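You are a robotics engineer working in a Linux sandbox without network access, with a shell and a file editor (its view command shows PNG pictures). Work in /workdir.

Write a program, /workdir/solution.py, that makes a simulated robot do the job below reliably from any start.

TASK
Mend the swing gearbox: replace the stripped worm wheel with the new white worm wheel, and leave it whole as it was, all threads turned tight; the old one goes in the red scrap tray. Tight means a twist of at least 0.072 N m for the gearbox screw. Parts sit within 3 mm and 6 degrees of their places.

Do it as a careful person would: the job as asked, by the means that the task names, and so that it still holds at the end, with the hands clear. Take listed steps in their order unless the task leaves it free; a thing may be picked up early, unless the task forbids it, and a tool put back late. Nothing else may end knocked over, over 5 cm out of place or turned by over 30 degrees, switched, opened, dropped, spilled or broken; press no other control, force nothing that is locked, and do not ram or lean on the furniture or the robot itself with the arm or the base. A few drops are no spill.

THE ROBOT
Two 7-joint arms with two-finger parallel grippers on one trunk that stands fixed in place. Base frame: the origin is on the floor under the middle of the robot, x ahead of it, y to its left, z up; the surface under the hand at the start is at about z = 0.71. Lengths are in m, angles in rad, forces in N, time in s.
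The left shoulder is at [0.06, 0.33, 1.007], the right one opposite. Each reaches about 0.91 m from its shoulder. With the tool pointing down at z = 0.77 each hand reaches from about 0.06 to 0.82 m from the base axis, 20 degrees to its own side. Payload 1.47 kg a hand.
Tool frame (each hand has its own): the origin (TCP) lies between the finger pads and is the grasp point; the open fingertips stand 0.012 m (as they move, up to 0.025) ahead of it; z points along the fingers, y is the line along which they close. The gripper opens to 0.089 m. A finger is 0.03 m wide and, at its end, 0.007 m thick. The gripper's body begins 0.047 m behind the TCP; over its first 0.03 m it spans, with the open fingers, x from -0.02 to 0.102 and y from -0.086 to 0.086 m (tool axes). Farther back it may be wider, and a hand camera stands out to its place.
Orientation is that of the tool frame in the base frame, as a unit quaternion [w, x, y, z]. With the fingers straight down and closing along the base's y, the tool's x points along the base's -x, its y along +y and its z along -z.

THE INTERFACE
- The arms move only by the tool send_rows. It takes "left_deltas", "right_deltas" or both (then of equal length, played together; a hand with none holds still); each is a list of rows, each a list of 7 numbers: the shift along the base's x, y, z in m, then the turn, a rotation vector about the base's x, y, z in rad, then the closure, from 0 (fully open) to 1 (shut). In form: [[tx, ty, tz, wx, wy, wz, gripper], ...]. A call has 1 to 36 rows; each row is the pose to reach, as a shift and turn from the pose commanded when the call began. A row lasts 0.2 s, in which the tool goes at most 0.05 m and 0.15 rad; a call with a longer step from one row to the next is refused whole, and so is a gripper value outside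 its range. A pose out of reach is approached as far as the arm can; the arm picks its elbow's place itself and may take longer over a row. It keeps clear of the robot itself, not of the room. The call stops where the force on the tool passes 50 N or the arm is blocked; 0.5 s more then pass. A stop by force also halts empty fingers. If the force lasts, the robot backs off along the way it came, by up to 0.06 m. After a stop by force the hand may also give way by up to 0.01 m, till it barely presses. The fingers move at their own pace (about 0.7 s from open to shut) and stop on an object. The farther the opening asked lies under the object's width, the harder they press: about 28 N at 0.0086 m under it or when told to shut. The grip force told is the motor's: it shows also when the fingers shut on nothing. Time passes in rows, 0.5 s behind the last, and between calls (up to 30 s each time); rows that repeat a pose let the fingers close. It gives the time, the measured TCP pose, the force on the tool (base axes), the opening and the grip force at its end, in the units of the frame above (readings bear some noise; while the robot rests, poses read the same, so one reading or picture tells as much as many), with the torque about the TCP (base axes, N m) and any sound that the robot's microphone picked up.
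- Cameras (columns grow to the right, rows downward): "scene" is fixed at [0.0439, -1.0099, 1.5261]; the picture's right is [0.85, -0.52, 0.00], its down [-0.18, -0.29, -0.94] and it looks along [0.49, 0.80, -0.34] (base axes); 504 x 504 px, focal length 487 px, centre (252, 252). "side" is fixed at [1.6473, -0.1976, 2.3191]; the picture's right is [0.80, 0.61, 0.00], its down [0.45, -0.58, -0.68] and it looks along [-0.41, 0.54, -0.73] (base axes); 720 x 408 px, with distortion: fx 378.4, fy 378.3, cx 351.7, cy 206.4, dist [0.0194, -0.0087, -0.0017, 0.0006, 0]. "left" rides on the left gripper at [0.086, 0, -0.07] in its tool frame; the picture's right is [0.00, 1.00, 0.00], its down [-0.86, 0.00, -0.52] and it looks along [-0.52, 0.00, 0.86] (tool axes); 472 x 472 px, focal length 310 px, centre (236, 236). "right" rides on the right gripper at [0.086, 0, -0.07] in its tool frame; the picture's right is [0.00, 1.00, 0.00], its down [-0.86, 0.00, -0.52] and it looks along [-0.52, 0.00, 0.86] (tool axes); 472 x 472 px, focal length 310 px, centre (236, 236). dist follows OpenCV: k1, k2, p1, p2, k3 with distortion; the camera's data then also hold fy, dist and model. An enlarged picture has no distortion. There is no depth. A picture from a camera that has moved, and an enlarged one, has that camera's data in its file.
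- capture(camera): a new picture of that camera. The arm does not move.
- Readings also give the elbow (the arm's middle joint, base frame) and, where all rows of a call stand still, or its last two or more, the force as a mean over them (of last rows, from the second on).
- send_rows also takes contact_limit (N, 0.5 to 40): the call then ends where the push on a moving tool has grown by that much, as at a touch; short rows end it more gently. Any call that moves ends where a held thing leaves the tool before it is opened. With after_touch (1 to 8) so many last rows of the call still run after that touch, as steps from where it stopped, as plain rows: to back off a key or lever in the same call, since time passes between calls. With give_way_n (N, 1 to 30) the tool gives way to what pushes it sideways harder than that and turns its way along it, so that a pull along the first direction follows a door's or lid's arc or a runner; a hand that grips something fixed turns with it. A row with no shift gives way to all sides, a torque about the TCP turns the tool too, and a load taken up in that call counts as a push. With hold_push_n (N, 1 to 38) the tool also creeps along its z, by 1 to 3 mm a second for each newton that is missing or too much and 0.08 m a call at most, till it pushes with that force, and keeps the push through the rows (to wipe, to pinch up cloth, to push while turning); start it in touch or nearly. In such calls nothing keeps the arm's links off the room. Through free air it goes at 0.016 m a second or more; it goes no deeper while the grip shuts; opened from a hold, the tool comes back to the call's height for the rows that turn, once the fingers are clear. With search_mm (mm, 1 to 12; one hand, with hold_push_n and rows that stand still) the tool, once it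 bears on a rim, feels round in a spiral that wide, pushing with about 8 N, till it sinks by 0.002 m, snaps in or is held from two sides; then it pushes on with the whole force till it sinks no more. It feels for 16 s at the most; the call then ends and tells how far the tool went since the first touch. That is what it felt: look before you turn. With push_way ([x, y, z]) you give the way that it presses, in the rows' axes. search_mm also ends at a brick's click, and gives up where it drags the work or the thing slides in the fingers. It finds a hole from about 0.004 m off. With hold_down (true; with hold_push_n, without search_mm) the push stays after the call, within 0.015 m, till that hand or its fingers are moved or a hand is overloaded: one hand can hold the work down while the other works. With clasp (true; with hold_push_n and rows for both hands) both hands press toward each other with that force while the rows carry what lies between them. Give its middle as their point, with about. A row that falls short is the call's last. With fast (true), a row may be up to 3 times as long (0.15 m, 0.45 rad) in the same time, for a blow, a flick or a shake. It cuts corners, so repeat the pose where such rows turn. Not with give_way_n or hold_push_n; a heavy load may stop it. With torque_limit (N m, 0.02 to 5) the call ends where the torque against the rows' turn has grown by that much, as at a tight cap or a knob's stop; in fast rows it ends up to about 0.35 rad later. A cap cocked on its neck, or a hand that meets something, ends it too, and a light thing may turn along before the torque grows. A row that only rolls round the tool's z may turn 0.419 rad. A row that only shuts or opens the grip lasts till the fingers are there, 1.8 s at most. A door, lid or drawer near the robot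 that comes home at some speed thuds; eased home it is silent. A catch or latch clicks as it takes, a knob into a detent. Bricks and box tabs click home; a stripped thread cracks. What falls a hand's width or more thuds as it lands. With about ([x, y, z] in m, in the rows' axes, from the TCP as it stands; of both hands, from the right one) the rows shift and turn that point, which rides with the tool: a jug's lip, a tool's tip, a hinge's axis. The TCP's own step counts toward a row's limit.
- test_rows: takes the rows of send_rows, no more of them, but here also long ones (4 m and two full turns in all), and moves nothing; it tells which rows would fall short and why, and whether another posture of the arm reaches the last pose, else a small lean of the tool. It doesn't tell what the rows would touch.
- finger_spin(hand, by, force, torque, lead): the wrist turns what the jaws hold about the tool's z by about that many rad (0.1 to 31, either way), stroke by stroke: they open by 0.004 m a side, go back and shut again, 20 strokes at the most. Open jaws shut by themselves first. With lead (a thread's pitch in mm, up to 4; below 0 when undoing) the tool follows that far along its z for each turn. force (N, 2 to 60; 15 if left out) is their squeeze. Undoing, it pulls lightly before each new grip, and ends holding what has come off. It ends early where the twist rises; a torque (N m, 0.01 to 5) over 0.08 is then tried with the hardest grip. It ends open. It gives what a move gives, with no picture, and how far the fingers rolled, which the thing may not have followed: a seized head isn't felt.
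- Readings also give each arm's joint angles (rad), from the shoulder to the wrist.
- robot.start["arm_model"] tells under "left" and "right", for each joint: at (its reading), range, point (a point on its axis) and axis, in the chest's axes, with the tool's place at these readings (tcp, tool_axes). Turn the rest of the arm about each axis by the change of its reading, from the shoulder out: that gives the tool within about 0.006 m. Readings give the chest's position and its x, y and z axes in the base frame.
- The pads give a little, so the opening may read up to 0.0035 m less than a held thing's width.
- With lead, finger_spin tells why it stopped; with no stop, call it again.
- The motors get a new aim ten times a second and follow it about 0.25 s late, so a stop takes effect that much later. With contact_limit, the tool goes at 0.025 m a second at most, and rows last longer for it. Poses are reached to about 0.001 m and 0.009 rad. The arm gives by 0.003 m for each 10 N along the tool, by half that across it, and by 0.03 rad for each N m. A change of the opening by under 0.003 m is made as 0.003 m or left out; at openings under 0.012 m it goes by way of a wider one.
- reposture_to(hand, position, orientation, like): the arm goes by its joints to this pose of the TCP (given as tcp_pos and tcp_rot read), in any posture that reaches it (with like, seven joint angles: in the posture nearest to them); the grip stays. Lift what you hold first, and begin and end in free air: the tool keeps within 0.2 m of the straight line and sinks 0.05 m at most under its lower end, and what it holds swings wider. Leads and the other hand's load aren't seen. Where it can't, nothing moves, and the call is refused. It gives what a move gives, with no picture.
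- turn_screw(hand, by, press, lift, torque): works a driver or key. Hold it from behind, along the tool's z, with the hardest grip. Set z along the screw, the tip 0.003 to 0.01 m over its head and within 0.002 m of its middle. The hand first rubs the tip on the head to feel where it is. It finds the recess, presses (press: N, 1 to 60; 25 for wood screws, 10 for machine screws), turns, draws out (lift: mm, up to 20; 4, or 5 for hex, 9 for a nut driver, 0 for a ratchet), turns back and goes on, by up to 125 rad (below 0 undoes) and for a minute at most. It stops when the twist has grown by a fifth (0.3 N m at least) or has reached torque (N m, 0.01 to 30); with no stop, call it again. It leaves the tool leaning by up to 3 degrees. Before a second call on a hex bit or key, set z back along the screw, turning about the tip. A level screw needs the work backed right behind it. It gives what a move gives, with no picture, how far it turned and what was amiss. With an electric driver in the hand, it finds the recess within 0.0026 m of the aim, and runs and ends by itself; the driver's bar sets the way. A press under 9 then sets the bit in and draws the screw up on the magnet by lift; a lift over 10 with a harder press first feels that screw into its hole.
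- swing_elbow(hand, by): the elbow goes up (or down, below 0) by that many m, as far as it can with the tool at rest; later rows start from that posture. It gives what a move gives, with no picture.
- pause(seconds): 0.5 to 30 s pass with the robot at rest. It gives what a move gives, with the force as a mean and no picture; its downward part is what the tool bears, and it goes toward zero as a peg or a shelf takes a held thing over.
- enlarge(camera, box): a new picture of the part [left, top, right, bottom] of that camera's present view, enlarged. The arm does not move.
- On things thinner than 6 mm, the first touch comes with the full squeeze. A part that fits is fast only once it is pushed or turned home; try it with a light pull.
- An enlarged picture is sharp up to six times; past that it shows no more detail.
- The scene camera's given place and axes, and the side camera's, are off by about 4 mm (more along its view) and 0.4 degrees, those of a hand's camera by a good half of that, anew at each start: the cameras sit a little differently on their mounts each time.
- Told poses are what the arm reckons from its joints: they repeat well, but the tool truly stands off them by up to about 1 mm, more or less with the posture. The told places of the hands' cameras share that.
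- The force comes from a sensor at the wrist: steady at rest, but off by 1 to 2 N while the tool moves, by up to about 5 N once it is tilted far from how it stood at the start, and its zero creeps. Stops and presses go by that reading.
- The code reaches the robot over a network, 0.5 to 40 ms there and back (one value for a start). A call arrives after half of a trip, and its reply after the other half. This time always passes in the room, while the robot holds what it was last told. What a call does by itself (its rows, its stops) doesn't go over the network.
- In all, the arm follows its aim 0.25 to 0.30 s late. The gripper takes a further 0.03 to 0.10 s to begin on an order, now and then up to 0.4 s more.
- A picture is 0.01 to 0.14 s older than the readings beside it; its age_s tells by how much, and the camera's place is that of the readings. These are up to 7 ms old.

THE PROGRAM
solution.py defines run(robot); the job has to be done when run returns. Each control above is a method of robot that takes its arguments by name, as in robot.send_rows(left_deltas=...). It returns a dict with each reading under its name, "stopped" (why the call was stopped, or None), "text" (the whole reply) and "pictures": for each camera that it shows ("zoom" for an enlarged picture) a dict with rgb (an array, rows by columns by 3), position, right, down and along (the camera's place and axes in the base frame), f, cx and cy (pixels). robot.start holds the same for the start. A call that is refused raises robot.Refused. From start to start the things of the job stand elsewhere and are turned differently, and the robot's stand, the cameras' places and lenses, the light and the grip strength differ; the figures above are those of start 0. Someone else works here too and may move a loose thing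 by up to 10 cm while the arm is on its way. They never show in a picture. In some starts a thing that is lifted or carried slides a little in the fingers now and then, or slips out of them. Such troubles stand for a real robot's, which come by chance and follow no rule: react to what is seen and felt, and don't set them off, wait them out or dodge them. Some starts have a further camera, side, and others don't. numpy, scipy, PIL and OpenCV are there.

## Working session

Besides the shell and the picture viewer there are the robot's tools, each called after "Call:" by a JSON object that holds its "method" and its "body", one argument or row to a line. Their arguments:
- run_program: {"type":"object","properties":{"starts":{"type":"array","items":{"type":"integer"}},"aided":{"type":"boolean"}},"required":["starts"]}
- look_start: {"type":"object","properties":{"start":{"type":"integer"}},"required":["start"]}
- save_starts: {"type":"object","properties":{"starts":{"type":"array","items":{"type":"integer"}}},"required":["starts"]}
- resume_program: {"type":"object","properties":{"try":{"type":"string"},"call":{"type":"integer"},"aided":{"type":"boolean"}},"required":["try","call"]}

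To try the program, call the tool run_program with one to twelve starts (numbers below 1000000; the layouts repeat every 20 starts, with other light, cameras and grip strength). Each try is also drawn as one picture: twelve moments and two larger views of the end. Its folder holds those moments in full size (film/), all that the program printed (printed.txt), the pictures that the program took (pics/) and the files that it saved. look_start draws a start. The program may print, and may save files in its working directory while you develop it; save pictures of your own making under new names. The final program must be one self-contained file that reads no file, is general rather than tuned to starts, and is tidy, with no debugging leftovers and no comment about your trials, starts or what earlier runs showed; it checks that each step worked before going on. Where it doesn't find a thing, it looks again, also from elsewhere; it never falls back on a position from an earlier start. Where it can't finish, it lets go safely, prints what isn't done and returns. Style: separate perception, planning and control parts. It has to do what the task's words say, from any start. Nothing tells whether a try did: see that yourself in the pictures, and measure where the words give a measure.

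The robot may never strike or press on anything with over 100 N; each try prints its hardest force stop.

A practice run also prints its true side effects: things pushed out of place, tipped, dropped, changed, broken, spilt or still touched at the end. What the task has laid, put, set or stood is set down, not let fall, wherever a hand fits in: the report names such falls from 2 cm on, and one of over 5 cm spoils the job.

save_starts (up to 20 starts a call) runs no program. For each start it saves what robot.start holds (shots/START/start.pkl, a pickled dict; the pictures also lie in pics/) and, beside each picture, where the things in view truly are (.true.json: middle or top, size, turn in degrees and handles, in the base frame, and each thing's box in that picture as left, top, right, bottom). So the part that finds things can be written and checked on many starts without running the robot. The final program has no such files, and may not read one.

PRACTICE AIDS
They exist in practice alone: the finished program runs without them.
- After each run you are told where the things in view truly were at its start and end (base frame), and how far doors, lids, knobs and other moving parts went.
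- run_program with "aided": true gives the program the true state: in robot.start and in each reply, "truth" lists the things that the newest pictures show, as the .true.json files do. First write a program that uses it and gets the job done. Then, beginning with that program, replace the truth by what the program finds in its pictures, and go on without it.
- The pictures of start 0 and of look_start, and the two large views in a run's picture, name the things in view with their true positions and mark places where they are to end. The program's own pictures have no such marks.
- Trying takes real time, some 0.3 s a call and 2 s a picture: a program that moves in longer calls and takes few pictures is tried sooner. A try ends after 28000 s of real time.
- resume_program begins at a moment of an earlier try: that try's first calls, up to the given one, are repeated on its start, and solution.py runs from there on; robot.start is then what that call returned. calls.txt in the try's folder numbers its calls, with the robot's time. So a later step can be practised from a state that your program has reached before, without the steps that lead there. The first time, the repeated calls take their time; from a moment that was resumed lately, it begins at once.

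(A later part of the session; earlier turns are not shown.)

Call:
{"method": "run_program", "body": {
  "starts": [171,172,177,178,181,183],
  "aided": true
}}

```text
start 171: the program ran to its end; ended at 889 s after 708 calls; force stops 0; side effects: none; picture: runs/037_start171/film.png
truly, at the start (base frame, m): pedestal fan motor middle [0.432, -0.104, 0.766], turned -136.0 degrees; white worm wheel middle [0.582, -0.361, 0.737], turned -90.0 degrees; black gearbox cover middle [0.396, -0.138, 0.788], turned -136.0 degrees; gearbox screw middle [0.396, -0.095, 0.773], turned -136.0 degrees; gearbox screw middle [0.353, -0.137, 0.773], turned -136.0 degrees; gearbox screw middle [0.396, -0.181, 0.773], turned -136.0 degrees; cream pull knob middle [0.396, -0.138, 0.823], turned -136.0 degrees; gear scrap top [0.514, 0.107, 0.714], turned -83.0 degrees; blue screwdriver middle [0.467, -0.34, 0.733], turned -90.0 degrees; gear board middle [0.515, -0.34, 0.721], turned -90.0 degrees; red scrap tray middle [0.514, 0.107, 0.722], turned -83.0 degrees; gearbox leaflet middle [0.706, -0.098, 0.844], turned -90.0 degrees
truly, at the end (base frame, m): pedestal fan motor middle [0.431, -0.104, 0.766], turned -136.0 degrees; white worm wheel middle [0.278, -0.044, 0.728], turned -123.0 degrees; brass clutch collar middle [0.265, -0.095, 0.715], turned 90.0 degrees; black gearbox cover middle [0.356, -0.276, 0.725], turned -136.0 degrees; cream pull knob middle [0.392, 0.061, 0.723], turned 10.0 degrees; stripped worm wheel middle [0.516, 0.107, 0.732], turned -123.0 degrees; gear scrap top [0.514, 0.107, 0.714], turned -83.0 degrees; blue screwdriver middle [0.467, -0.34, 0.733], turned -90.0 degrees; gear board middle [0.515, -0.34, 0.721],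 turned -90.0 degrees; red scrap tray middle [0.514, 0.107, 0.722], turned -83.0 degrees; wire spool middle [0.35, 0.794, 0.785], turned -90.0 degrees; copper wire middle [0.63, 0.333, 0.718]; gearbox leaflet middle [0.706, -0.098, 0.844], turned -90.0 degrees
truly, parts that move: red side cutters handle turns from 0 (shut) to 38 (open) degrees: -0 at the start, -0 to -0 on the way, -0 at the end
periment>let_go>rest>rise[collar]: the right arm does not reach [ 0.262 -0.121  0.91 ]
call 611 experiment>put_in>inspect_rack>sight>travel[collar]: the right arm does not reach [ 0.56  -0.339  0.88 ]
call 619 experiment>let_go>rest>rise[collar]: the right arm does not reach [ 0.262 -0.121  0.91 ]
call 622 experiment>let_go>rest>rise[collar]: the right arm does not reach [ 0.262 -0.121  0.91 ]
screw 2 False 624
call 625 experiment>run_down>put_in>inspect_rack>sight>travel[collar]: the right arm does not reach [ 0.56  -0.339  0.88 ]
call 633 experiment>let_go>rest>rise[collar]: the right arm does not reach [ 0.262 -0.121  0.91 ]
call 636 experiment>let_go>rest>rise[collar]: the right arm does not reach [ 0.262 -0.121  0.91 ]
call 639 experiment>run_down>put_in>inspect_rack>sight>travel[collar]: the right arm does not reach [ 0.56  -0.339  0.88 ]
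call 647 experiment>let_go>rest>rise[collar]: the right arm does not reach [ 0.262 -0.121  0.91 ]
call 650 experiment>let_go>rest>rise[collar]: the right arm does not reach [ 0.262 -0.121  0.91 ]
call 653 experiment>run_down>put_in>inspect_rack>sight>travel[collar]: the right arm does not reach [ 0.56  -0.339  0.88 ]
call 661 experiment>let_go>rest>rise[collar]: the right arm does not reach [ 0.262 -0.121  0.91 ]
call 664 experiment>let_go>rest>rise[collar]: the right arm does not reach [ 0.262 -0.121  0.91 ]
call 667 experiment>run_down>put_in>inspect_rack>sight>travel[collar]: the right arm does not reach [ 0.56  -0.339  0.88 ]
call 675 experiment>let_go>rest>rise[collar]: the right arm does not reach [ 0.262 -0.121  0.91 ]
call 678 experiment>let_go>rest>rise[collar]: the right arm does not reach [ 0.262 -0.121  0.91 ]
call 681 experiment>run_down>put_in>inspect_rack>sight>travel[collar]: the right arm does not reach [ 0.56  -0.339  0.88 ]
call 689 experiment>let_go>rest>rise[collar]: the right arm does not reach [ 0.262 -0.121  0.91 ]
call 692 experiment>let_go>rest>rise[collar]: the right arm does not reach [ 0.262 -0.121  0.91 ]
call 695 experiment>run_down>put_in>inspect_rack>sight>travel[collar]: the right arm does not reach [ 0.56  -0.339  0.88 ]
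call 703 experiment>let_go>rest>rise[collar]: the right arm does not reach [ 0.262 -0.121  0.91 ]
call 706 experiment>let_go>rest>rise[collar]: the right arm does not reach [ 0.262 -0.121  0.91 ]
Not done: run down screw 1; run down screw 2; run down screw 3; turn the screws tight; press on the knob; see that the screwdriver is back in its cradle.
calls 708 cpu 14

start 172: the program ran to its end; ended at 3089 s after 1937 calls; force stops 0; side effects: none; picture: runs/037_start172/film.png
truly, at the start (base frame, m): pedestal fan motor middle [0.61, -0.054, 0.766], turned -92.0 degrees; white worm wheel middle [0.667, -0.273, 0.736], turned 34.0 degrees; black gearbox cover middle [0.608, -0.104, 0.788], turned -93.0 degrees; gearbox screw middle [0.578, -0.073, 0.773], turned -92.0 degrees; gearbox screw middle [0.575, -0.133, 0.773], turned -92.0 degrees; gearbox screw middle [0.637, -0.136, 0.773], turned -92.0 degrees; cream pull knob middle [0.608, -0.104, 0.823], turned -92.0 degrees; gear scrap top [0.622, 0.143, 0.714], turned -85.0 degrees; blue screwdriver middle [0.562, -0.295, 0.733], turned -90.0 degrees; gear board middle [0.61, -0.296, 0.721], turned -90.0 degrees; red scrap tray middle [0.622, 0.143, 0.722], turned -85.0 degrees; gearbox leaflet middle [0.806, -0.048, 0.844], turned -90.0 degrees
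truly, at the end (base frame, m): pedestal fan motor middle [0.61, -0.054, 0.766], turned -93.0 degrees; white worm wheel middle [0.478, -0.187, 0.728], turned -9.0 degrees; black gearbox cover middle [0.607, -0.104, 0.788], turned -93.0 degrees; gearbox screw middle [0.575, -0.133, 0.773], turned -92.0 degrees; gearbox screw middle [0.637, -0.136, 0.773], turned -92.0 degrees; cream pull knob middle [0.408, -0.137, 0.723], turned 167.0 degrees; gear scrap top [0.622, 0.143, 0.714], turned -85.0 degrees; blue screwdriver middle [0.562, -0.295, 0.733], turned -90.0 degrees; gear board middle [0.61, -0.296, 0.721], turned -90.0 degrees; gearbox leaflet middle [0.806, -0.048, 0.844], turned -90.0 degrees; red scrap tray middle [0.622, 0.143, 0.722], turned -85.0 degrees
truly, parts that move: red side cutters handle turns from 0 (shut) to 38 (open) degrees: -0 at the start, -0 to -0 on the way, -0 at the end
ick_up>stand_up>turn_over>lay>lean_over>travel[knob]: what the right hand held has slipped from it
call 1104 experiment>fetch>pick_up>stand_up>turn_over>lay>withdraw[knob]: the right arm does not reach [ 0.424 -0.08   0.759]
knob recovered 1133 [([0.408, -0.137, 0.723], 0)]
call 1140 experiment>tip_over>fetch>take_off>grasp_on_spindle>grasp>grip>stay[collar]: the fingers did not find the collar
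call 1277 experiment>mount>put_on>lift_off>rise[white wheel]: the white wheel does not go down to its seat
call 1342 experiment>mount>put_on>lift_off>rise[white wheel]: the white wheel does not go down to its seat
call 1407 experiment>mount>put_on>lift_off>rise[white wheel]: the white wheel does not go down to its seat
call 1472 experiment>mount>put_on>lift_off>rise[white wheel]: the white wheel does not go down to its seat
call 1537 experiment>mount>put_on>lift_off>rise[white wheel]: the white wheel does not go down to its seat
call 1542 experiment>let_go>park>set_down>travel[white wheel]: what the right hand held has slipped from it
call 1579 experiment>mount>fetch>pick_up>stand_up>locate_fallen>travel[white wheel]: the right arm does not reach [ 0.446 -0.142  0.892]
Not done: put in the new wheel; put in the collar; put on the cover; put in screw 1; put in screw 2; put in screw 3.
call 1596 experiment>lose>pluck>grasp>grip>stay[screw]: the fingers did not find the screw
call 1648 experiment>put_in>retrieve>seize_fallen>locate_fallen>search_fallen>search>recognise[screw]: the screw is not to be seen from close by
call 1700 experiment>put_in>retrieve>seize_fallen>locate_fallen>search_fallen>search>recognise[screw]: the screw is not to be seen from close by
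call 1752 experiment>put_in>retrieve>seize_fallen>locate_fallen>search_fallen>search>recognise[screw]: the screw is not to be seen from close by
call 1804 experiment>put_in>retrieve>seize_fallen>locate_fallen>search_fallen>search>recognise[screw]: the screw is not to be seen from close by
call 1856 experiment>put_in>retrieve>seize_fallen>locate_fallen>search_fallen>search>recognise[screw]: the screw is not to be seen from close by
call 1908 experiment>put_in>retrieve>seize_fallen>locate_fallen>search_fallen>search>recognise[screw]: the screw is not to be seen from close by
screw 0 False 1918
call 1925 experiment>lose>pluck>grasp>grip>stay[screw]: the fingers did not find the screw
screw 2 True 1937
CRASH KeyError(0) 1937 experiment>put_in>retrieve>is_in_hole>inspect>sight_gearbox>sight[collar]
calls 1937 cpu 219

start 177: the program ran to its end; ended at 1223 s after 884 calls; force stops 0; side effects: none; picture: runs/037_start177/film.png
truly, at the start (base frame, m): pedestal fan motor middle [0.395, 0.012, 0.766], turned -73.0 degrees; white worm wheel middle [0.595, -0.282, 0.736], turned 104.0 degrees; black gearbox cover middle [0.41, -0.036, 0.788], turned -73.0 degrees; gearbox screw middle [0.371, -0.016, 0.773], turned -73.0 degrees; gearbox screw middle [0.389, -0.074, 0.773], turned -73.0 degrees; gearbox screw middle [0.448, -0.055, 0.773], turned -73.0 degrees; cream pull knob middle [0.41, -0.036, 0.823], turned -73.0 degrees; gear scrap top [0.568, 0.103, 0.714], turned -83.0 degrees; blue screwdriver middle [0.517, -0.29, 0.733], turned -90.0 degrees; red scrap tray middle [0.568, 0.103, 0.722], turned -83.0 degrees; gear board middle [0.565, -0.29, 0.721], turned -90.0 degrees; gearbox leaflet middle [0.756, -0.048, 0.844], turned -90.0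 degrees; copper wire middle [0.68, 0.383, 0.718]
truly, at the end (base frame, m): pedestal fan motor middle [0.398, 0.014, 0.766], turned -73.0 degrees; white worm wheel middle [0.407, 0.203, 0.722], turned -99.0 degrees; brass clutch collar middle [0.297, -0.112, 0.715], turned -72.0 degrees; black gearbox cover middle [0.387, -0.178, 0.725], turned -74.0 degrees; cream pull knob middle [0.514, -0.13, 0.723], turned -72.0 degrees; stripped worm wheel middle [0.57, 0.102, 0.732], turned -57.0 degrees; gear scrap top [0.568, 0.103, 0.714], turned -83.0 degrees; red scrap tray middle [0.568, 0.103, 0.722], turned -83.0 degrees; copper wire middle [0.68, 0.383, 0.718]
truly, parts that move: red side cutters handle turns from 0 (shut) to 38 (open) degrees: -0 at the start, -0 to -0 on the way, -0 at the end
oes not reach [0.358 0.208 0.91 ]
call 784 experiment>let_go>rest>rise[collar]: the right arm does not reach [0.358 0.208 0.91 ]
call 787 experiment>put_in>inspect_rack>sight>travel[collar]: the right arm does not reach [ 0.61  -0.289  0.88 ]
call 795 experiment>let_go>rest>rise[collar]: the right arm does not reach [0.358 0.208 0.91 ]
call 798 experiment>let_go>rest>rise[collar]: the right arm does not reach [0.358 0.208 0.91 ]
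screw 2 False 800
call 801 experiment>run_down>put_in>inspect_rack>sight>travel[collar]: the right arm does not reach [ 0.61  -0.289  0.88 ]
call 809 experiment>let_go>rest>rise[collar]: the right arm does not reach [0.358 0.208 0.91 ]
call 812 experiment>let_go>rest>rise[collar]: the right arm does not reach [0.358 0.208 0.91 ]
call 815 experiment>run_down>put_in>inspect_rack>sight>travel[collar]: the right arm does not reach [ 0.61  -0.289  0.88 ]
call 823 experiment>let_go>rest>rise[collar]: the right arm does not reach [0.358 0.208 0.91 ]
call 826 experiment>let_go>rest>rise[collar]: the right arm does not reach [0.358 0.208 0.91 ]
call 829 experiment>run_down>put_in>inspect_rack>sight>travel[collar]: the right arm does not reach [ 0.61  -0.289  0.88 ]
call 837 experiment>let_go>rest>rise[collar]: the right arm does not reach [0.358 0.208 0.91 ]
call 840 experiment>let_go>rest>rise[collar]: the right arm does not reach [0.358 0.208 0.91 ]
call 843 experiment>run_down>put_in>inspect_rack>sight>travel[collar]: the right arm does not reach [ 0.61  -0.289  0.88 ]
call 851 experiment>let_go>rest>rise[collar]: the right arm does not reach [0.358 0.208 0.91 ]
call 854 experiment>let_go>rest>rise[collar]: the right arm does not reach [0.358 0.208 0.91 ]
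call 857 experiment>run_down>put_in>inspect_rack>sight>travel[collar]: the right arm does not reach [ 0.61  -0.289  0.88 ]
call 865 experiment>let_go>rest>rise[collar]: the right arm does not reach [0.358 0.208 0.91 ]
call 868 experiment>let_go>rest>rise[collar]: the right arm does not reach [0.358 0.208 0.91 ]
call 871 experiment>run_down>put_in>inspect_rack>sight>travel[collar]: the right arm does not reach [ 0.61  -0.289  0.88 ]
call 879 experiment>let_go>rest>rise[collar]: the right arm does not reach [0.358 0.208 0.91 ]
call 882 experiment>let_go>rest>rise[collar]: the right arm does not reach [0.358 0.208 0.91 ]
Not done: run down screw 1; run down screw 2; run down screw 3; turn the screws tight; press on the knob; see that the screwdriver is back in its cradle.
calls 884 cpu 28

start 178: the program ran to its end; ended at 862 s after 717 calls; force stops 0; side effects: none; picture: runs/037_start178/film.png
truly, at the start (base frame, m): pedestal fan motor middle [0.385, -0.004, 0.766], turned -136.0 degrees; white worm wheel middle [0.587, -0.253, 0.736], turned -60.0 degrees; black gearbox cover middle [0.349, -0.039, 0.788], turned -136.0 degrees; gearbox screw middle [0.349, 0.004, 0.773], turned -136.0 degrees; gearbox screw middle [0.349, -0.082, 0.773], turned -136.0 degrees; cream pull knob middle [0.349, -0.039, 0.823], turned -136.0 degrees; gear scrap top [0.519, 0.212, 0.714], turned -79.0 degrees; red scrap tray middle [0.519, 0.212, 0.722], turned -79.0 degrees; blue screwdriver middle [0.462, -0.246, 0.733], turned -88.0 degrees; gearbox leaflet middle [0.706, 0.002, 0.844], turned -90.0 degrees; gear board middle [0.51, -0.244, 0.721], turned -88.0 degrees; copper wire middle [0.63, 0.433, 0.718]; work cloth middle [0.878, 0.193,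 0.711], its own corners [[0.597, 0.591, 0.712], [0.647, -0.223, 0.71], [1.125, -0.161, 0.71], [1.115, 0.575, 0.711]], 100% lying open
truly, at the end (base frame, m): pedestal fan motor middle [0.384, -0.005, 0.766], turned -135.0 degrees; white worm wheel middle [0.389, 0.224, 0.722], turned 70.0 degrees; brass clutch collar middle [0.31, 0.112, 0.715], turned -136.0 degrees; black gearbox cover middle [0.346, -0.191, 0.725], turned -136.0 degrees; cream pull knob middle [0.37, 0.161, 0.723], turned -127.0 degrees; stripped worm wheel middle [0.517, 0.21, 0.732], turned 108.0 degrees; gear scrap top [0.519, 0.212, 0.714], turned -79.0 degrees; red scrap tray middle [0.519, 0.212, 0.722], turned -79.0 degrees; copper wire middle [0.63, 0.433, 0.718]; gearbox leaflet middle [0.706, 0.002, 0.844], turned -90.0 degrees
truly, parts that move: red side cutters handle turns from 0 (shut) to 38 (open) degrees: -0 at the start, -0 to -0 on the way, -0 at the end
oes not reach [0.34  0.226 0.91 ]
call 617 experiment>let_go>rest>rise[collar]: the right arm does not reach [0.34  0.226 0.91 ]
call 620 experiment>put_in>inspect_rack>sight>travel[collar]: the right arm does not reach [ 0.554 -0.241  0.88 ]
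call 628 experiment>let_go>rest>rise[collar]: the right arm does not reach [0.34  0.226 0.91 ]
call 631 experiment>let_go>rest>rise[collar]: the right arm does not reach [0.34  0.226 0.91 ]
screw 2 False 633
call 634 experiment>run_down>put_in>inspect_rack>sight>travel[collar]: the right arm does not reach [ 0.554 -0.241  0.88 ]
call 642 experiment>let_go>rest>rise[collar]: the right arm does not reach [0.34  0.226 0.91 ]
call 645 experiment>let_go>rest>rise[collar]: the right arm does not reach [0.34  0.226 0.91 ]
call 648 experiment>run_down>put_in>inspect_rack>sight>travel[collar]: the right arm does not reach [ 0.554 -0.241  0.88 ]
call 656 experiment>let_go>rest>rise[collar]: the right arm does not reach [0.34  0.226 0.91 ]
call 659 experiment>let_go>rest>rise[collar]: the right arm does not reach [0.34  0.226 0.91 ]
call 662 experiment>run_down>put_in>inspect_rack>sight>travel[collar]: the right arm does not reach [ 0.554 -0.241  0.88 ]
call 670 experiment>let_go>rest>rise[collar]: the right arm does not reach [0.34  0.226 0.91 ]
call 673 experiment>let_go>rest>rise[collar]: the right arm does not reach [0.34  0.226 0.91 ]
call 676 experiment>run_down>put_in>inspect_rack>sight>travel[collar]: the right arm does not reach [ 0.554 -0.241  0.88 ]
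call 684 experiment>let_go>rest>rise[collar]: the right arm does not reach [0.34  0.226 0.91 ]
call 687 experiment>let_go>rest>rise[collar]: the right arm does not reach [0.34  0.226 0.91 ]
call 690 experiment>run_down>put_in>inspect_rack>sight>travel[collar]: the right arm does not reach [ 0.554 -0.241  0.88 ]
call 698 experiment>let_go>rest>rise[collar]: the right arm does not reach [0.34  0.226 0.91 ]
call 701 experiment>let_go>rest>rise[collar]: the right arm does not reach [0.34  0.226 0.91 ]
call 704 experiment>run_down>put_in>inspect_rack>sight>travel[collar]: the right arm does not reach [ 0.554 -0.241  0.88 ]
call 712 experiment>let_go>rest>rise[collar]: the right arm does not reach [0.34  0.226 0.91 ]
call 715 experiment>let_go>rest>rise[collar]: the right arm does not reach [0.34  0.226 0.91 ]
Not done: run down screw 1; run down screw 2; run down screw 3; turn the screws tight; press on the knob; see that the screwdriver is back in its cradle.
calls 717 cpu 18

start 181: the program ran to its end; ended at 1842 s after 878 calls; force stops 0; side effects: none; picture: runs/037_start181/film.png
truly, at the start (base frame, m): pedestal fan motor middle [0.665, 0.045, 0.766], turned -90.0 degrees; white worm wheel middle [0.717, -0.14, 0.736], turned 73.0 degrees; black gearbox cover middle [0.665, -0.005, 0.788], turned -90.0 degrees; gearbox screw middle [0.634, -0.035, 0.773], turned -90.0 degrees; cream pull knob middle [0.665, -0.005, 0.823], turned -90.0 degrees; gear scrap top [0.676, 0.24, 0.714], turned -76.0 degrees; red scrap tray middle [0.676, 0.24, 0.722], turned -76.0 degrees; blue screwdriver middle [0.612, -0.187, 0.733], turned -88.0 degrees
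truly, at the end (base frame, m): pedestal fan motor middle [0.665, 0.044, 0.766], turned -90.0 degrees; white worm wheel middle [0.665, -0.005, 0.772], turned -71.0 degrees; black gearbox cover middle [0.664, -0.006, 0.788], turned -89.0 degrees; gearbox screw middle [0.634, 0.024, 0.773], turned -168.0 degrees; gearbox screw middle [0.634, -0.036, 0.773], turned -164.0 degrees; gearbox screw middle [0.696, -0.036, 0.773], turned -159.0 degrees; cream pull knob middle [0.665, -0.006, 0.823], turned -45.0 degrees; stripped worm wheel middle [0.677, 0.24, 0.732], turned -62.0 degrees; gear scrap top [0.676, 0.24, 0.714], turned -76.0 degrees
truly, parts that move: red side cutters handle turns from 0 (shut) to 38 (open) degrees: -0 at the start, -0 to -0 on the way, -0 at the end
The gearbox is mended.
white wheel recovered 346 [([0.53, -0.164, 0.728], 0)]
knob recovered 410 [([0.461, -0.044, 0.723], 0)]
collar recovered 475 [([0.524, -0.09, 0.715], 180)]
The gearbox is mended.
call 606 experiment>lose>pluck>grip>stay[collar]: a screw does not come out of its hole
screw 0 True 618
call 627 experiment>lose>pluck>grip>stay[collar]: a screw does not come out of its hole
screw 2 True 639
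The gearbox is mended.
calls 878 cpu 35

start 183: the program ran to its end; ended at 1706 s after 837 calls; force stops 0; side effects: none; picture: runs/037_start183/film.png
truly, at the start (base frame, m): pedestal fan motor middle [0.458, -0.098, 0.766], turned -83.0 degrees; white worm wheel middle [0.616, -0.312, 0.736], turned 158.0 degrees; black gearbox cover middle [0.464, -0.148, 0.788], turned -83.0 degrees; gearbox screw middle [0.437, -0.181, 0.773], turned -83.0 degrees; gearbox screw middle [0.499, -0.174, 0.773], turned -83.0 degrees; cream pull knob middle [0.464, -0.148, 0.823], turned -83.0 degrees; gear scrap top [0.612, 0.05, 0.714], turned -91.0 degrees; blue screwdriver middle [0.564, -0.341, 0.733], turned -90.0 degrees; red scrap tray middle [0.612, 0.05, 0.722], turned -91.0 degrees; gear board middle [0.612, -0.342, 0.721], turned -90.0 degrees; copper wire middle [0.73, 0.333, 0.718]
truly, at the end (base frame, m): pedestal fan motor middle [0.458, -0.1, 0.766], turned -83.0 degrees; white worm wheel middle [0.464, -0.149, 0.772], turned -66.0 degrees; black gearbox cover middle [0.464, -0.149, 0.788], turned -84.0 degrees; gearbox screw middle [0.43, -0.123, 0.773], turned -148.0 degrees; gearbox screw middle [0.437, -0.183, 0.773], turned -155.0 degrees; gearbox screw middle [0.498, -0.175, 0.773], turned -156.0 degrees; cream pull knob middle [0.464, -0.149, 0.823], turned 180.0 degrees; stripped worm wheel middle [0.614, 0.049, 0.732], turned -71.0 degrees; gear scrap top [0.612, 0.05, 0.714], turned -91.0 degrees; blue screwdriver middle [0.564, -0.342, 0.733], turned -91.0 degrees; gear board middle [0.612, -0.342, 0.721], turned -90.0 degrees; wire spool middle [0.45, 0.794, 0.785], turned -90.0 degrees
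truly, parts that move: red side cutters handle turns from 0 (shut) to 38 (open) degrees: -0 at the start, -0 to -0 on the way, -0 at the end
The gearbox is mended.
white wheel recovered 335 [([0.492, 0.092, 0.728], 0)]
knob recovered 404 [([0.48, -0.401, 0.723], 0)]
collar recovered 455 []
The gearbox is mended.
call 596 experiment>lose>pluck>grip>stay[collar]: a screw does not come out of its hole
screw 0 True 608
call 617 experiment>lose>pluck>grip>stay[collar]: a screw does not come out of its hole
screw 2 True 629
The gearbox is mended.
calls 837 cpu 35
```

```bash
cd /workdir && ls && wc -l src/*.py && cat build.sh && cat tools/dev.sh && cat src/a_head.py
```

```text
build.sh
pics
runs
shots
solution.py
src
start0
tmp
tools
   195 src/a_head.py
   370 src/b_sight.py
   256 src/c_plan.py
   235 src/d_control.py
  1077 src/e_job.py
   118 src/z_dev.py
  2251 total
#!/bin/sh
cd /workdir/src
if [ "$1" = final ]; then cat a_head.py b_sight.py c_plan.py d_control.py e_job.py > ../solution.py
else cat a_head.py b_sight.py c_plan.py d_control.py e_job.py z_dev.py > ../solution.py; fi
python -c "import ast;exec(open('../solution.py').read())" && python ../tools/undef.py; wc -l ../solution.py
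#!/bin/sh
# dev.sh run step[,first] [stop] [experiment file]: build solution.py for a resume
cd /workdir; ./build.sh | grep -v solution.py
{ echo "RESUME=('$1',$2)"; [ -n "$3" ] && echo "STOP_AFTER=$3"; [ -n "$4" ] && cat $4; } >> solution.py
grep "STEP ${2%%,*} " runs/$1/log.txt
"""Mend the swing gearbox of a pedestal fan: swap its stripped worm wheel for the new one.

The right hand takes the gearbox apart and builds it up again. The left hand holds the motor
down while the knob is pulled, brings the old wheel to the tray, and holds the screwdriver while
the right hand changes its grip on it.
"""
from dataclasses import dataclass
from functools import partial

import cv2
import numpy as np
from scipy.optimize import least_squares
from scipy.spatial.transform import Rotation

# ---------------------------------------------------------------------------------------------
# Geometry
# ---------------------------------------------------------------------------------------------

UP = np.array([0.0, 0.0, 1.0])


class Unfinished(Exception):
    """A step of the job could not be done."""


class Slipped(Unfinished):
    """What the hand was to hold is not, or no longer, between its fingers."""


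class Missing(Unfinished):
    """A thing is not where it was looked for."""


def wrap(angle):
    return (angle + np.pi) % (2 * np.pi) - np.pi


def unit(angle):
    return np.array([np.cos(angle), np.sin(angle)])


def bearing(vector):
    return float(np.arctan2(vector[1], vector[0]))


def length(vector):
    return float(np.linalg.norm(vector))


def at(xy, z):
    return np.array([xy[0], xy[1], z])


def turn(rotation_vector):
    return Rotation.from_rotvec(rotation_vector).as_matrix()


def tool_axes(heading, lean=(0, 0, 0)):
    """Axes of a tool that points down, camera side toward heading, and is then turned by lean."""
    c, s = unit(heading)
    return turn(lean) @ np.array([[c, s, 0], [s, -c, 0], [0, 0, -1.0]])


def lean_towards(direction, angle):
    """The lean that brings the wrist toward a compass direction."""
    return angle * at(unit(direction + np.pi / 2), 0)


# ---------------------------------------------------------------------------------------------
# The shapes of the hand and of the work (m)
# ---------------------------------------------------------------------------------------------

FULL_GAP = 0.089
FINGERTIP = 0.0248
FINGER_WIDTH = 0.03
HAND_BOXES = np.array([[[-0.015, -0.02, -0.01], [0.015, 0.02, FINGERTIP]],
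                       [[-0.015, -0.04, -0.047], [0.015, 0.04, -0.01]],
                       [[-0.02, -0.086, -0.077], [0.102, 0.086, -0.047]],
                       [[-0.045, -0.086, -0.3], [0.102, 0.086, -0.077]]])
CAMERA_PLACE = np.array([0.086, 0.0, -0.07])
CAMERA_AXES = np.array([[0, 1, 0], [-0.856, 0, -0.517], [-0.517, 0, 0.856]])
SHOULDERS = {"left": np.array([0.06, 0.33]), "right": np.array([0.06, -0.33])}

TABLE = 0.71
BOARD_TOP = TABLE + 0.008
TRAY_FLOOR = TABLE + 0.004
HOUSING_TOP = TABLE + 0.063
SPINDLE_TOP = TABLE + 0.113
PLATE = 0.0037
PLATE_TOP = HOUSING_TOP + PLATE
PLATE_EDGE = 0.038
HEAD = 0.0036
HEAD_TOP = PLATE_TOP + HEAD
PITCH = 0.0007
THREAD = 0.005
RACK_TOP = BOARD_TOP + 0.007
SCREW_LAYOUT = np.array([[0.030, 0.031], [-0.030, 0.031], [-0.030, -0.031]])
MOTOR_CORNERS = np.array([[0.027, 0.022], [0.027, -0.022]])
RACK_LAYOUT = np.array([[-0.032, 0], [0, 0], [0.032, 0]])
DRIVER_AXIS = TABLE + 0.0235
DRIVER_SLOPE = np.radians(3.4)
HANDLE_WIDTH = 0.0335
NECK_WIDTH = 0.0274
SHAFT_RADIUS = 0.003
DRIVER_REACH = 0.176

WHOLE, FAR, NEAR = 0, 1, -1
EITHER, BRIGHT, DARK = 0, 1, -1


@dataclass(frozen=True)
class Rim:
    """A circular edge: how far under the top it lies, which half shows, how its inside looks."""
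    radius: float
    drop: float = 0.0
    arc: int = WHOLE
    shade: int = EITHER


@dataclass(frozen=True)
class Shape:
    """A turned part's outline as (height, radius) steps, and the tilts at which it can lie.

    Heights count from the middle of its widest stretch, which is where a fallen part is gripped.
    """
    outline: tuple
    tilts: tuple

    @property
    def width(self):
        return 2 * max(radius for _, radius in self.outline)

    @property
    def thickness(self):
        return 2 * max(height for height, radius in self.outline if 2 * radius == self.width)

    def extent(self, angle):
        """How far the part reaches from its middle in a direction that makes an angle with its foot end."""
        return max(radius * np.sin(angle) - height * np.cos(angle) for height, radius in self.outline)


def shape(outline_mm, tilts_degrees):
    return Shape(tuple((height / 1000, radius / 1000) for height, radius in outline_mm),
                 tuple(np.radians(tilts_degrees)))


@dataclass(frozen=True)
class Part:
    """A part of the gearbox: its size, how deep the fingers take it, and where its foot sits."""
    name: str
    height: float
    width: float
    depth: float
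    seat: float
    colour: str
    rims: tuple
    shape: Shape = None
    slack: float = 0.016

    @property
    def hang(self):
        """How far the foot hangs under the grasp point."""
        return FINGERTIP + self.height - self.depth

    @property
    def open_gap(self):
        return self.width + self.slack

    @property
    def clear(self):
        """The height of the grasp point at which the foot passes well over the spindle."""
        return SPINDLE_TOP + 0.018 + self.hang


WHEEL_RIMS = (Rim(0.0074), Rim(0.003, shade=DARK))
WHEEL_SHAPE = shape([(-9.5, 7.3), (-5, 7.3), (-5, 14), (5, 14), (5, 7.4), (26.5, 7.4)], [0, 33, 108, 180])
KNOB = Part("knob", 0.026, 0.0216, 0.019, TABLE + 0.100, "white",
            (Rim(0.009, shade=BRIGHT), Rim(0.0109, 0.0023, shade=BRIGHT)),
            shape([(-19, 7.6), (-7, 7.6), (-4.7, 10.9), (4.7, 10.9), (7, 9)], [0, 78, 90, 180]))
COVER = Part("cover", 0.031, 0.0268, 0.017, HOUSING_TOP, "grey",
             (Rim(0.0135), Rim(0.0029, shade=DARK)))
COLLAR = Part("collar", 0.010, 0.0187, 0.0088, TABLE + 0.080, "yellow",
              (Rim(0.0095), Rim(0.003, 0.0003)),
              shape([(-5, 9.5), (5, 9.5)], [0, 90]))
OLD_WHEEL = Part("stripped wheel", 0.036, 0.0145, 0.015, TABLE + 0.044, "yellow", WHEEL_RIMS, WHEEL_SHAPE)
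NEW_WHEEL = Part("white wheel", 0.036, 0.0145, 0.015, TABLE + 0.044, "white", WHEEL_RIMS, WHEEL_SHAPE)
SCREW = Part("screw", 0.015, 0.0087, 0.006, HEAD_TOP + THREAD - 0.015, "grey",
             (Rim(0.0036, shade=BRIGHT), Rim(0.0027, shade=DARK),
              Rim(0.0045, 0.001, FAR, BRIGHT), Rim(0.0045, HEAD, NEAR)),
             shape([(-12.4, 1.9), (-11.6, 2.5), (-1.5, 2.5), (-1.5, 4.5), (1.5, 4.5), (2.6, 3.6)], [77, 180]),
             slack=0.0065)
THREADED_HOLE = (Rim(0.0024, shade=DARK),)
PLAIN_HOLE = (Rim(0.0028, shade=DARK),)
COVERED_HOLE = (Rim(0.0028),)
```

```bash
cd /workdir && cat src/d_control.py
```

```text
# ---------------------------------------------------------------------------------------------
# Control
# ---------------------------------------------------------------------------------------------

class Arm:
    """One arm with its gripper and camera.

    The pose that it is meant to have is a place (aim), a heading, a lean and the fingers' gap.
    Rows count from the pose that the robot holds as commanded; origin is the reckoning of that.
    level is how much too high the robot tells the hand's places, and hang is how far the foot of
    what the hand holds lies under the grasp point.
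    """

    def __init__(self, robot, side):
        self.robot, self.side = robot, side
        self.camera = Camera(robot.start["pictures"][side])
        self.level = self.hang = self.heading = 0.0
        self.read(robot.start)
        self.gap = min(self.opening + 0.0005, FULL_GAP)
        self.unloaded = self.force
        self.sync()

    def read(self, reply):
        self.reply = reply
        w, x, y, z = reply[self.side + "_tcp_rot"]
        self.place = reply[self.side + "_tcp_pos"] - self.level * UP
        self.axes = Rotation.from_quat([x, y, z, w]).as_matrix()
        self.force = np.array(reply.get(self.side + "_mean force", reply[self.side + "_ft_force"]))
        self.twist = reply[self.side + "_torque"][2]
        self.opening = reply[self.side + "_opening"]
        self.roll = reply[self.side + "_joint angles"][6]

    def measured(self):
        """The place, heading and lean as read; the wrist's roll tells which way round it stands."""
        pivot = np.cross(-UP, self.axes[:, 2])
        lean = pivot / max(length(pivot), 1e-9) * np.arctan2(length(pivot), -self.axes[2, 2])
        near = self.heading
        if length(lean) < 0.3:
            near = azimuth(self.side, self.place) + (self.roll if self.side == "left" else -self.roll)
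        return self.place, near + wrap(bearing((turn(-lean) @ self.axes)[:, 0]) - near), lean

    def sync(self):
        self.aim, self.heading, self.lean = self.origin = self.measured()

    def pose(self, place=None, heading=None, lean=None, gap=None):
        """A pose that is like the present one wherever nothing else is given."""
        return (self.aim if place is None else np.array(place, float),
                self.heading if heading is None else heading,
                self.lean if lean is None else np.array(lean, float),
                self.gap if gap is None else gap)

    def interpolate(self, route, step):
        """Cut a route into poses that lie one row apart."""
        last, poses = self.origin, []
        for place, heading, lean, gap in route:
            shift, roll, tilt = length(place - last[0]), abs(heading - last[1]), length(lean - last[2])
            only_rolls = shift < 0.003 and tilt < 0.01 and length(lean) < 0.01
            count = int(np.ceil(max(1, shift / step, (tilt + roll) / (0.41 if only_rolls else 0.14))))
            for k in range(1, count + 1):
                poses.append((*(a + (b - a) * k / count for a, b in zip(last, (place, heading, lean))), gap))
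            last = (place, heading, lean)
        return poses

    def rows(self, poses):
        """Poses as the robot takes them, with each turn continuing the one before."""
        start, spin, rows = tool_axes(*self.origin[1:]), np.zeros(3), []
        for place, heading, lean, gap in poses:
            short = Rotation.from_matrix(tool_axes(heading, lean) @ start.T).as_rotvec()
            long = short * (1 - 2 * np.pi / max(length(short), 1e-9))
            spin = short if length(short - spin) < length(long - spin) else long
            closure = np.clip(1 - gap / FULL_GAP, 0, 1)
            rows.append([float(value) for value in (*(place - self.origin[0]), *spin, closure)])
        return {self.side + "_deltas": rows}

    def can_follow(self, route):
        return "short" not in self.robot.test_rows(**self.rows(route))["text"]

    def follow(self, route, step=0.04, steady=False, **options):
        """Go along a route; returns why the robot stopped early, if it did.

        Unless steady is set, the hand's readings in free air correct the reckoning.
        """
        poses = self.interpolate(route, step)
        for first in range(0, len(poses), 36):
            batch = poses[first:first + 36]
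            self.read(self.robot.send_rows(**self.rows(batch), **options))
            self.aim, self.heading, self.lean, self.gap = batch[-1]
            stopped = self.reply["stopped"]
            if stopped:
                self.sync()
                if "left the tool" in stopped:
                    raise Slipped(f"what the {self.side} hand held has slipped from it")
                if not options:
                    raise Unfinished(f"the {self.side} arm {stopped}")
                return stopped
            if "out of reach" in self.reply["text"]:
                self.sync()
                if length(self.aim - batch[-1][0]) > 0.004:
                    raise Unfinished(f"the {self.side} arm does not reach {batch[-1][0].round(3)}")
            else:
                loaded = steady or length(self.force) > 3.5
                trust = 0 if loaded else 0.3 if length(self.place - self.aim) < 0.002 else 1
                self.origin = tuple(a + trust * (b - a) for a, b in zip(batch[-1], self.measured()))
        return None

    def move(self, place=None, heading=None, lean=None, gap=None, dwell=0, step=0.04, **options):
        return self.follow([self.pose(place, heading, lean, gap)] * (1 + dwell), step, **options)

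    def rise(self, z, step=0.04):
        self.move(at(self.aim, max(z, self.aim[2])), step=step)

    def stay(self, count, **options):
        """Send rows that stand still."""
        self.read(self.robot.send_rows(**self.rows([(*self.origin, self.gap)] * count), **options))
        if self.reply["stopped"] or options:
            self.sync()

    def grip(self, gap):
        self.gap = gap
        self.stay(3)

    def touch(self, goal, force, slow=0.011):
        """Go straight toward a goal, the last stretch slowly, till the hand is pushed back.

        Tells whether it was.
        """
        start, heading, lean, _ = self.pose()
        distance = max(length(goal - start), 1e-6)
        way = (goal - start) / distance
        route = [self.pose(goal - short * way) for short in np.arange(0, min(slow, distance), 0.0015)[::-1]]
        stopped = self.follow(route, contact_limit=force)
        if stopped and "on the row's line" in stopped:
            self.origin = (start + way * ((self.place - start) @ way), heading, lean)
            self.aim, self.heading, self.lean = self.origin
        return bool(stopped)

    def feel_down(self, z, force, play, borne=True, rings=2):
        """Lower what the hand holds to a height at which it is borne, or which it only passes.

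        Where it catches more than play above, the hand tries a little to one side after the other.
        Tells whether it got there.
        """
        caught, places = np.inf, []
        while True:
            self.touch(at(self.aim, z - 0.004 * borne), force, slow=np.inf)
            if self.place[2] < z + play:
                return self.place[2] > z - 0.003
            if self.place[2] < caught - 0.0015:
                caught, places = self.place[2], surroundings(self.aim[:2], 0.00095, rings)[1:]
            if not places:
                return False
            free = self.aim[2] + 0.0015
            self.follow([self.pose(at(self.aim, free)), *[self.pose(at(places.pop(0), free))] * 2], steady=True)

    def bear(self, way, force):
        """Shift in small steps till the hand bears on something with a force."""
        for _ in range(5):
            if (self.unloaded - self.force) @ way < force:
                self.move(self.aim + 0.0004 * way, steady=True)

    def feel_top(self, top, heading):
        """Bring the shut fingers down on a thing's top; returns how much higher it is felt."""
        self.travel(top + (FINGERTIP + 0.012) * UP, heading, gap=0)
        if not self.touch(top + (FINGERTIP - 0.008) * UP, 2, slow=0.016):
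            raise Missing("the fingers did not meet what they felt for")
        return self.place[2] - FINGERTIP - top[2]

    def press(self, force, sound):
        """Press down step by step, giving way sideways, till a sound comes or the push is that hard."""
        for _ in range(45):
            if sound in self.reply["text"] or -self.pull > force:
                break
            self.move(self.aim + at(0.0001 * self.force, -0.001), steady=True)
        self.move(self.place + 0.004 * UP, step=0.004, steady=True)

    def draw_up(self, distance, force, step):
        """Pull upward step by step; tells whether the hand rose that far before it took that force."""
        start = self.place[2]
        for _ in range(30):
            self.move(self.aim + step * UP, steady=True)
            if self.place[2] > start + distance or self.pull > force:
                break
        return self.place[2] > start + distance

    @property
    def pull(self):
        """How hard the hand is drawn down, as against its last stop in free air."""
        return self.unloaded[2] - self.force[2]

    def travel(self, place, heading, height=CRUISE, gap=None):
        """Go up to a height, across, and down to a pose with the fingers pointing down; gently if laden."""
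        upright, step = np.zeros(3), 0.02 if self.laden else 0.04
        start, over = at(self.aim, max(height, self.aim[2])), at(place, max(height, place[2]))
        route = [self.pose(start, lean=upright)]
        meanwhile = 0.14 * length(over - start) / step
        partway = heading - np.clip(heading - self.heading, -meanwhile, meanwhile)
        if abs(partway - self.heading) > 0.3:
            route.append(self.pose(start, partway, upright, gap))
        route += [self.pose(over, heading, upright, gap), self.pose(place, heading, upright, gap)]
        self.follow(route, step)
        self.unloaded = self.force

    def rest(self):
        """Go out of the way and take up the plain posture, with the wrist in the middle of its range."""
        place = RESTS[self.side]
        heading = azimuth(self.side, place)
        self.rise(CRUISE)
        self.move(place, np.clip(self.heading, heading - 1.5, heading + 1.5), np.zeros(3))
        x, y, z, w = Rotation.from_matrix(tool_axes(heading)).as_quat()
        plain = [-heading if self.side == "left" else heading, 0, 0, 2, 0, 1.3, 0]
        self.read(self.robot.reposture_to(hand=self.side, position=place.tolist(),
                                          orientation=[w, x, y, z], like=plain))
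        self.sync()

    @property
    def laden(self):
        return self.gap == 0 and self.opening > 0.003

    def holds(self, width, play=0.0025):
        return self.laden and abs(self.opening - width) < play

    def turn_screw(self, **options):
        self.read(self.robot.turn_screw(hand=self.side, **options))
        self.sync()
        return self.reply["stopped"] or ""

    def look(self, point=None, radius=None):
        """A view from the hand's camera, enlarged around a point if one is given."""
        if point is None:
            picture = self.robot.capture(camera=self.side)["pictures"][self.side]
        else:
            box = self.camera.box_around((point - self.place) @ self.axes, radius)
            picture = self.robot.enlarge(camera=self.side, box=box)["pictures"]["zoom"]
        return self.camera.view({**picture, "position": picture["position"] - self.level * UP})
```

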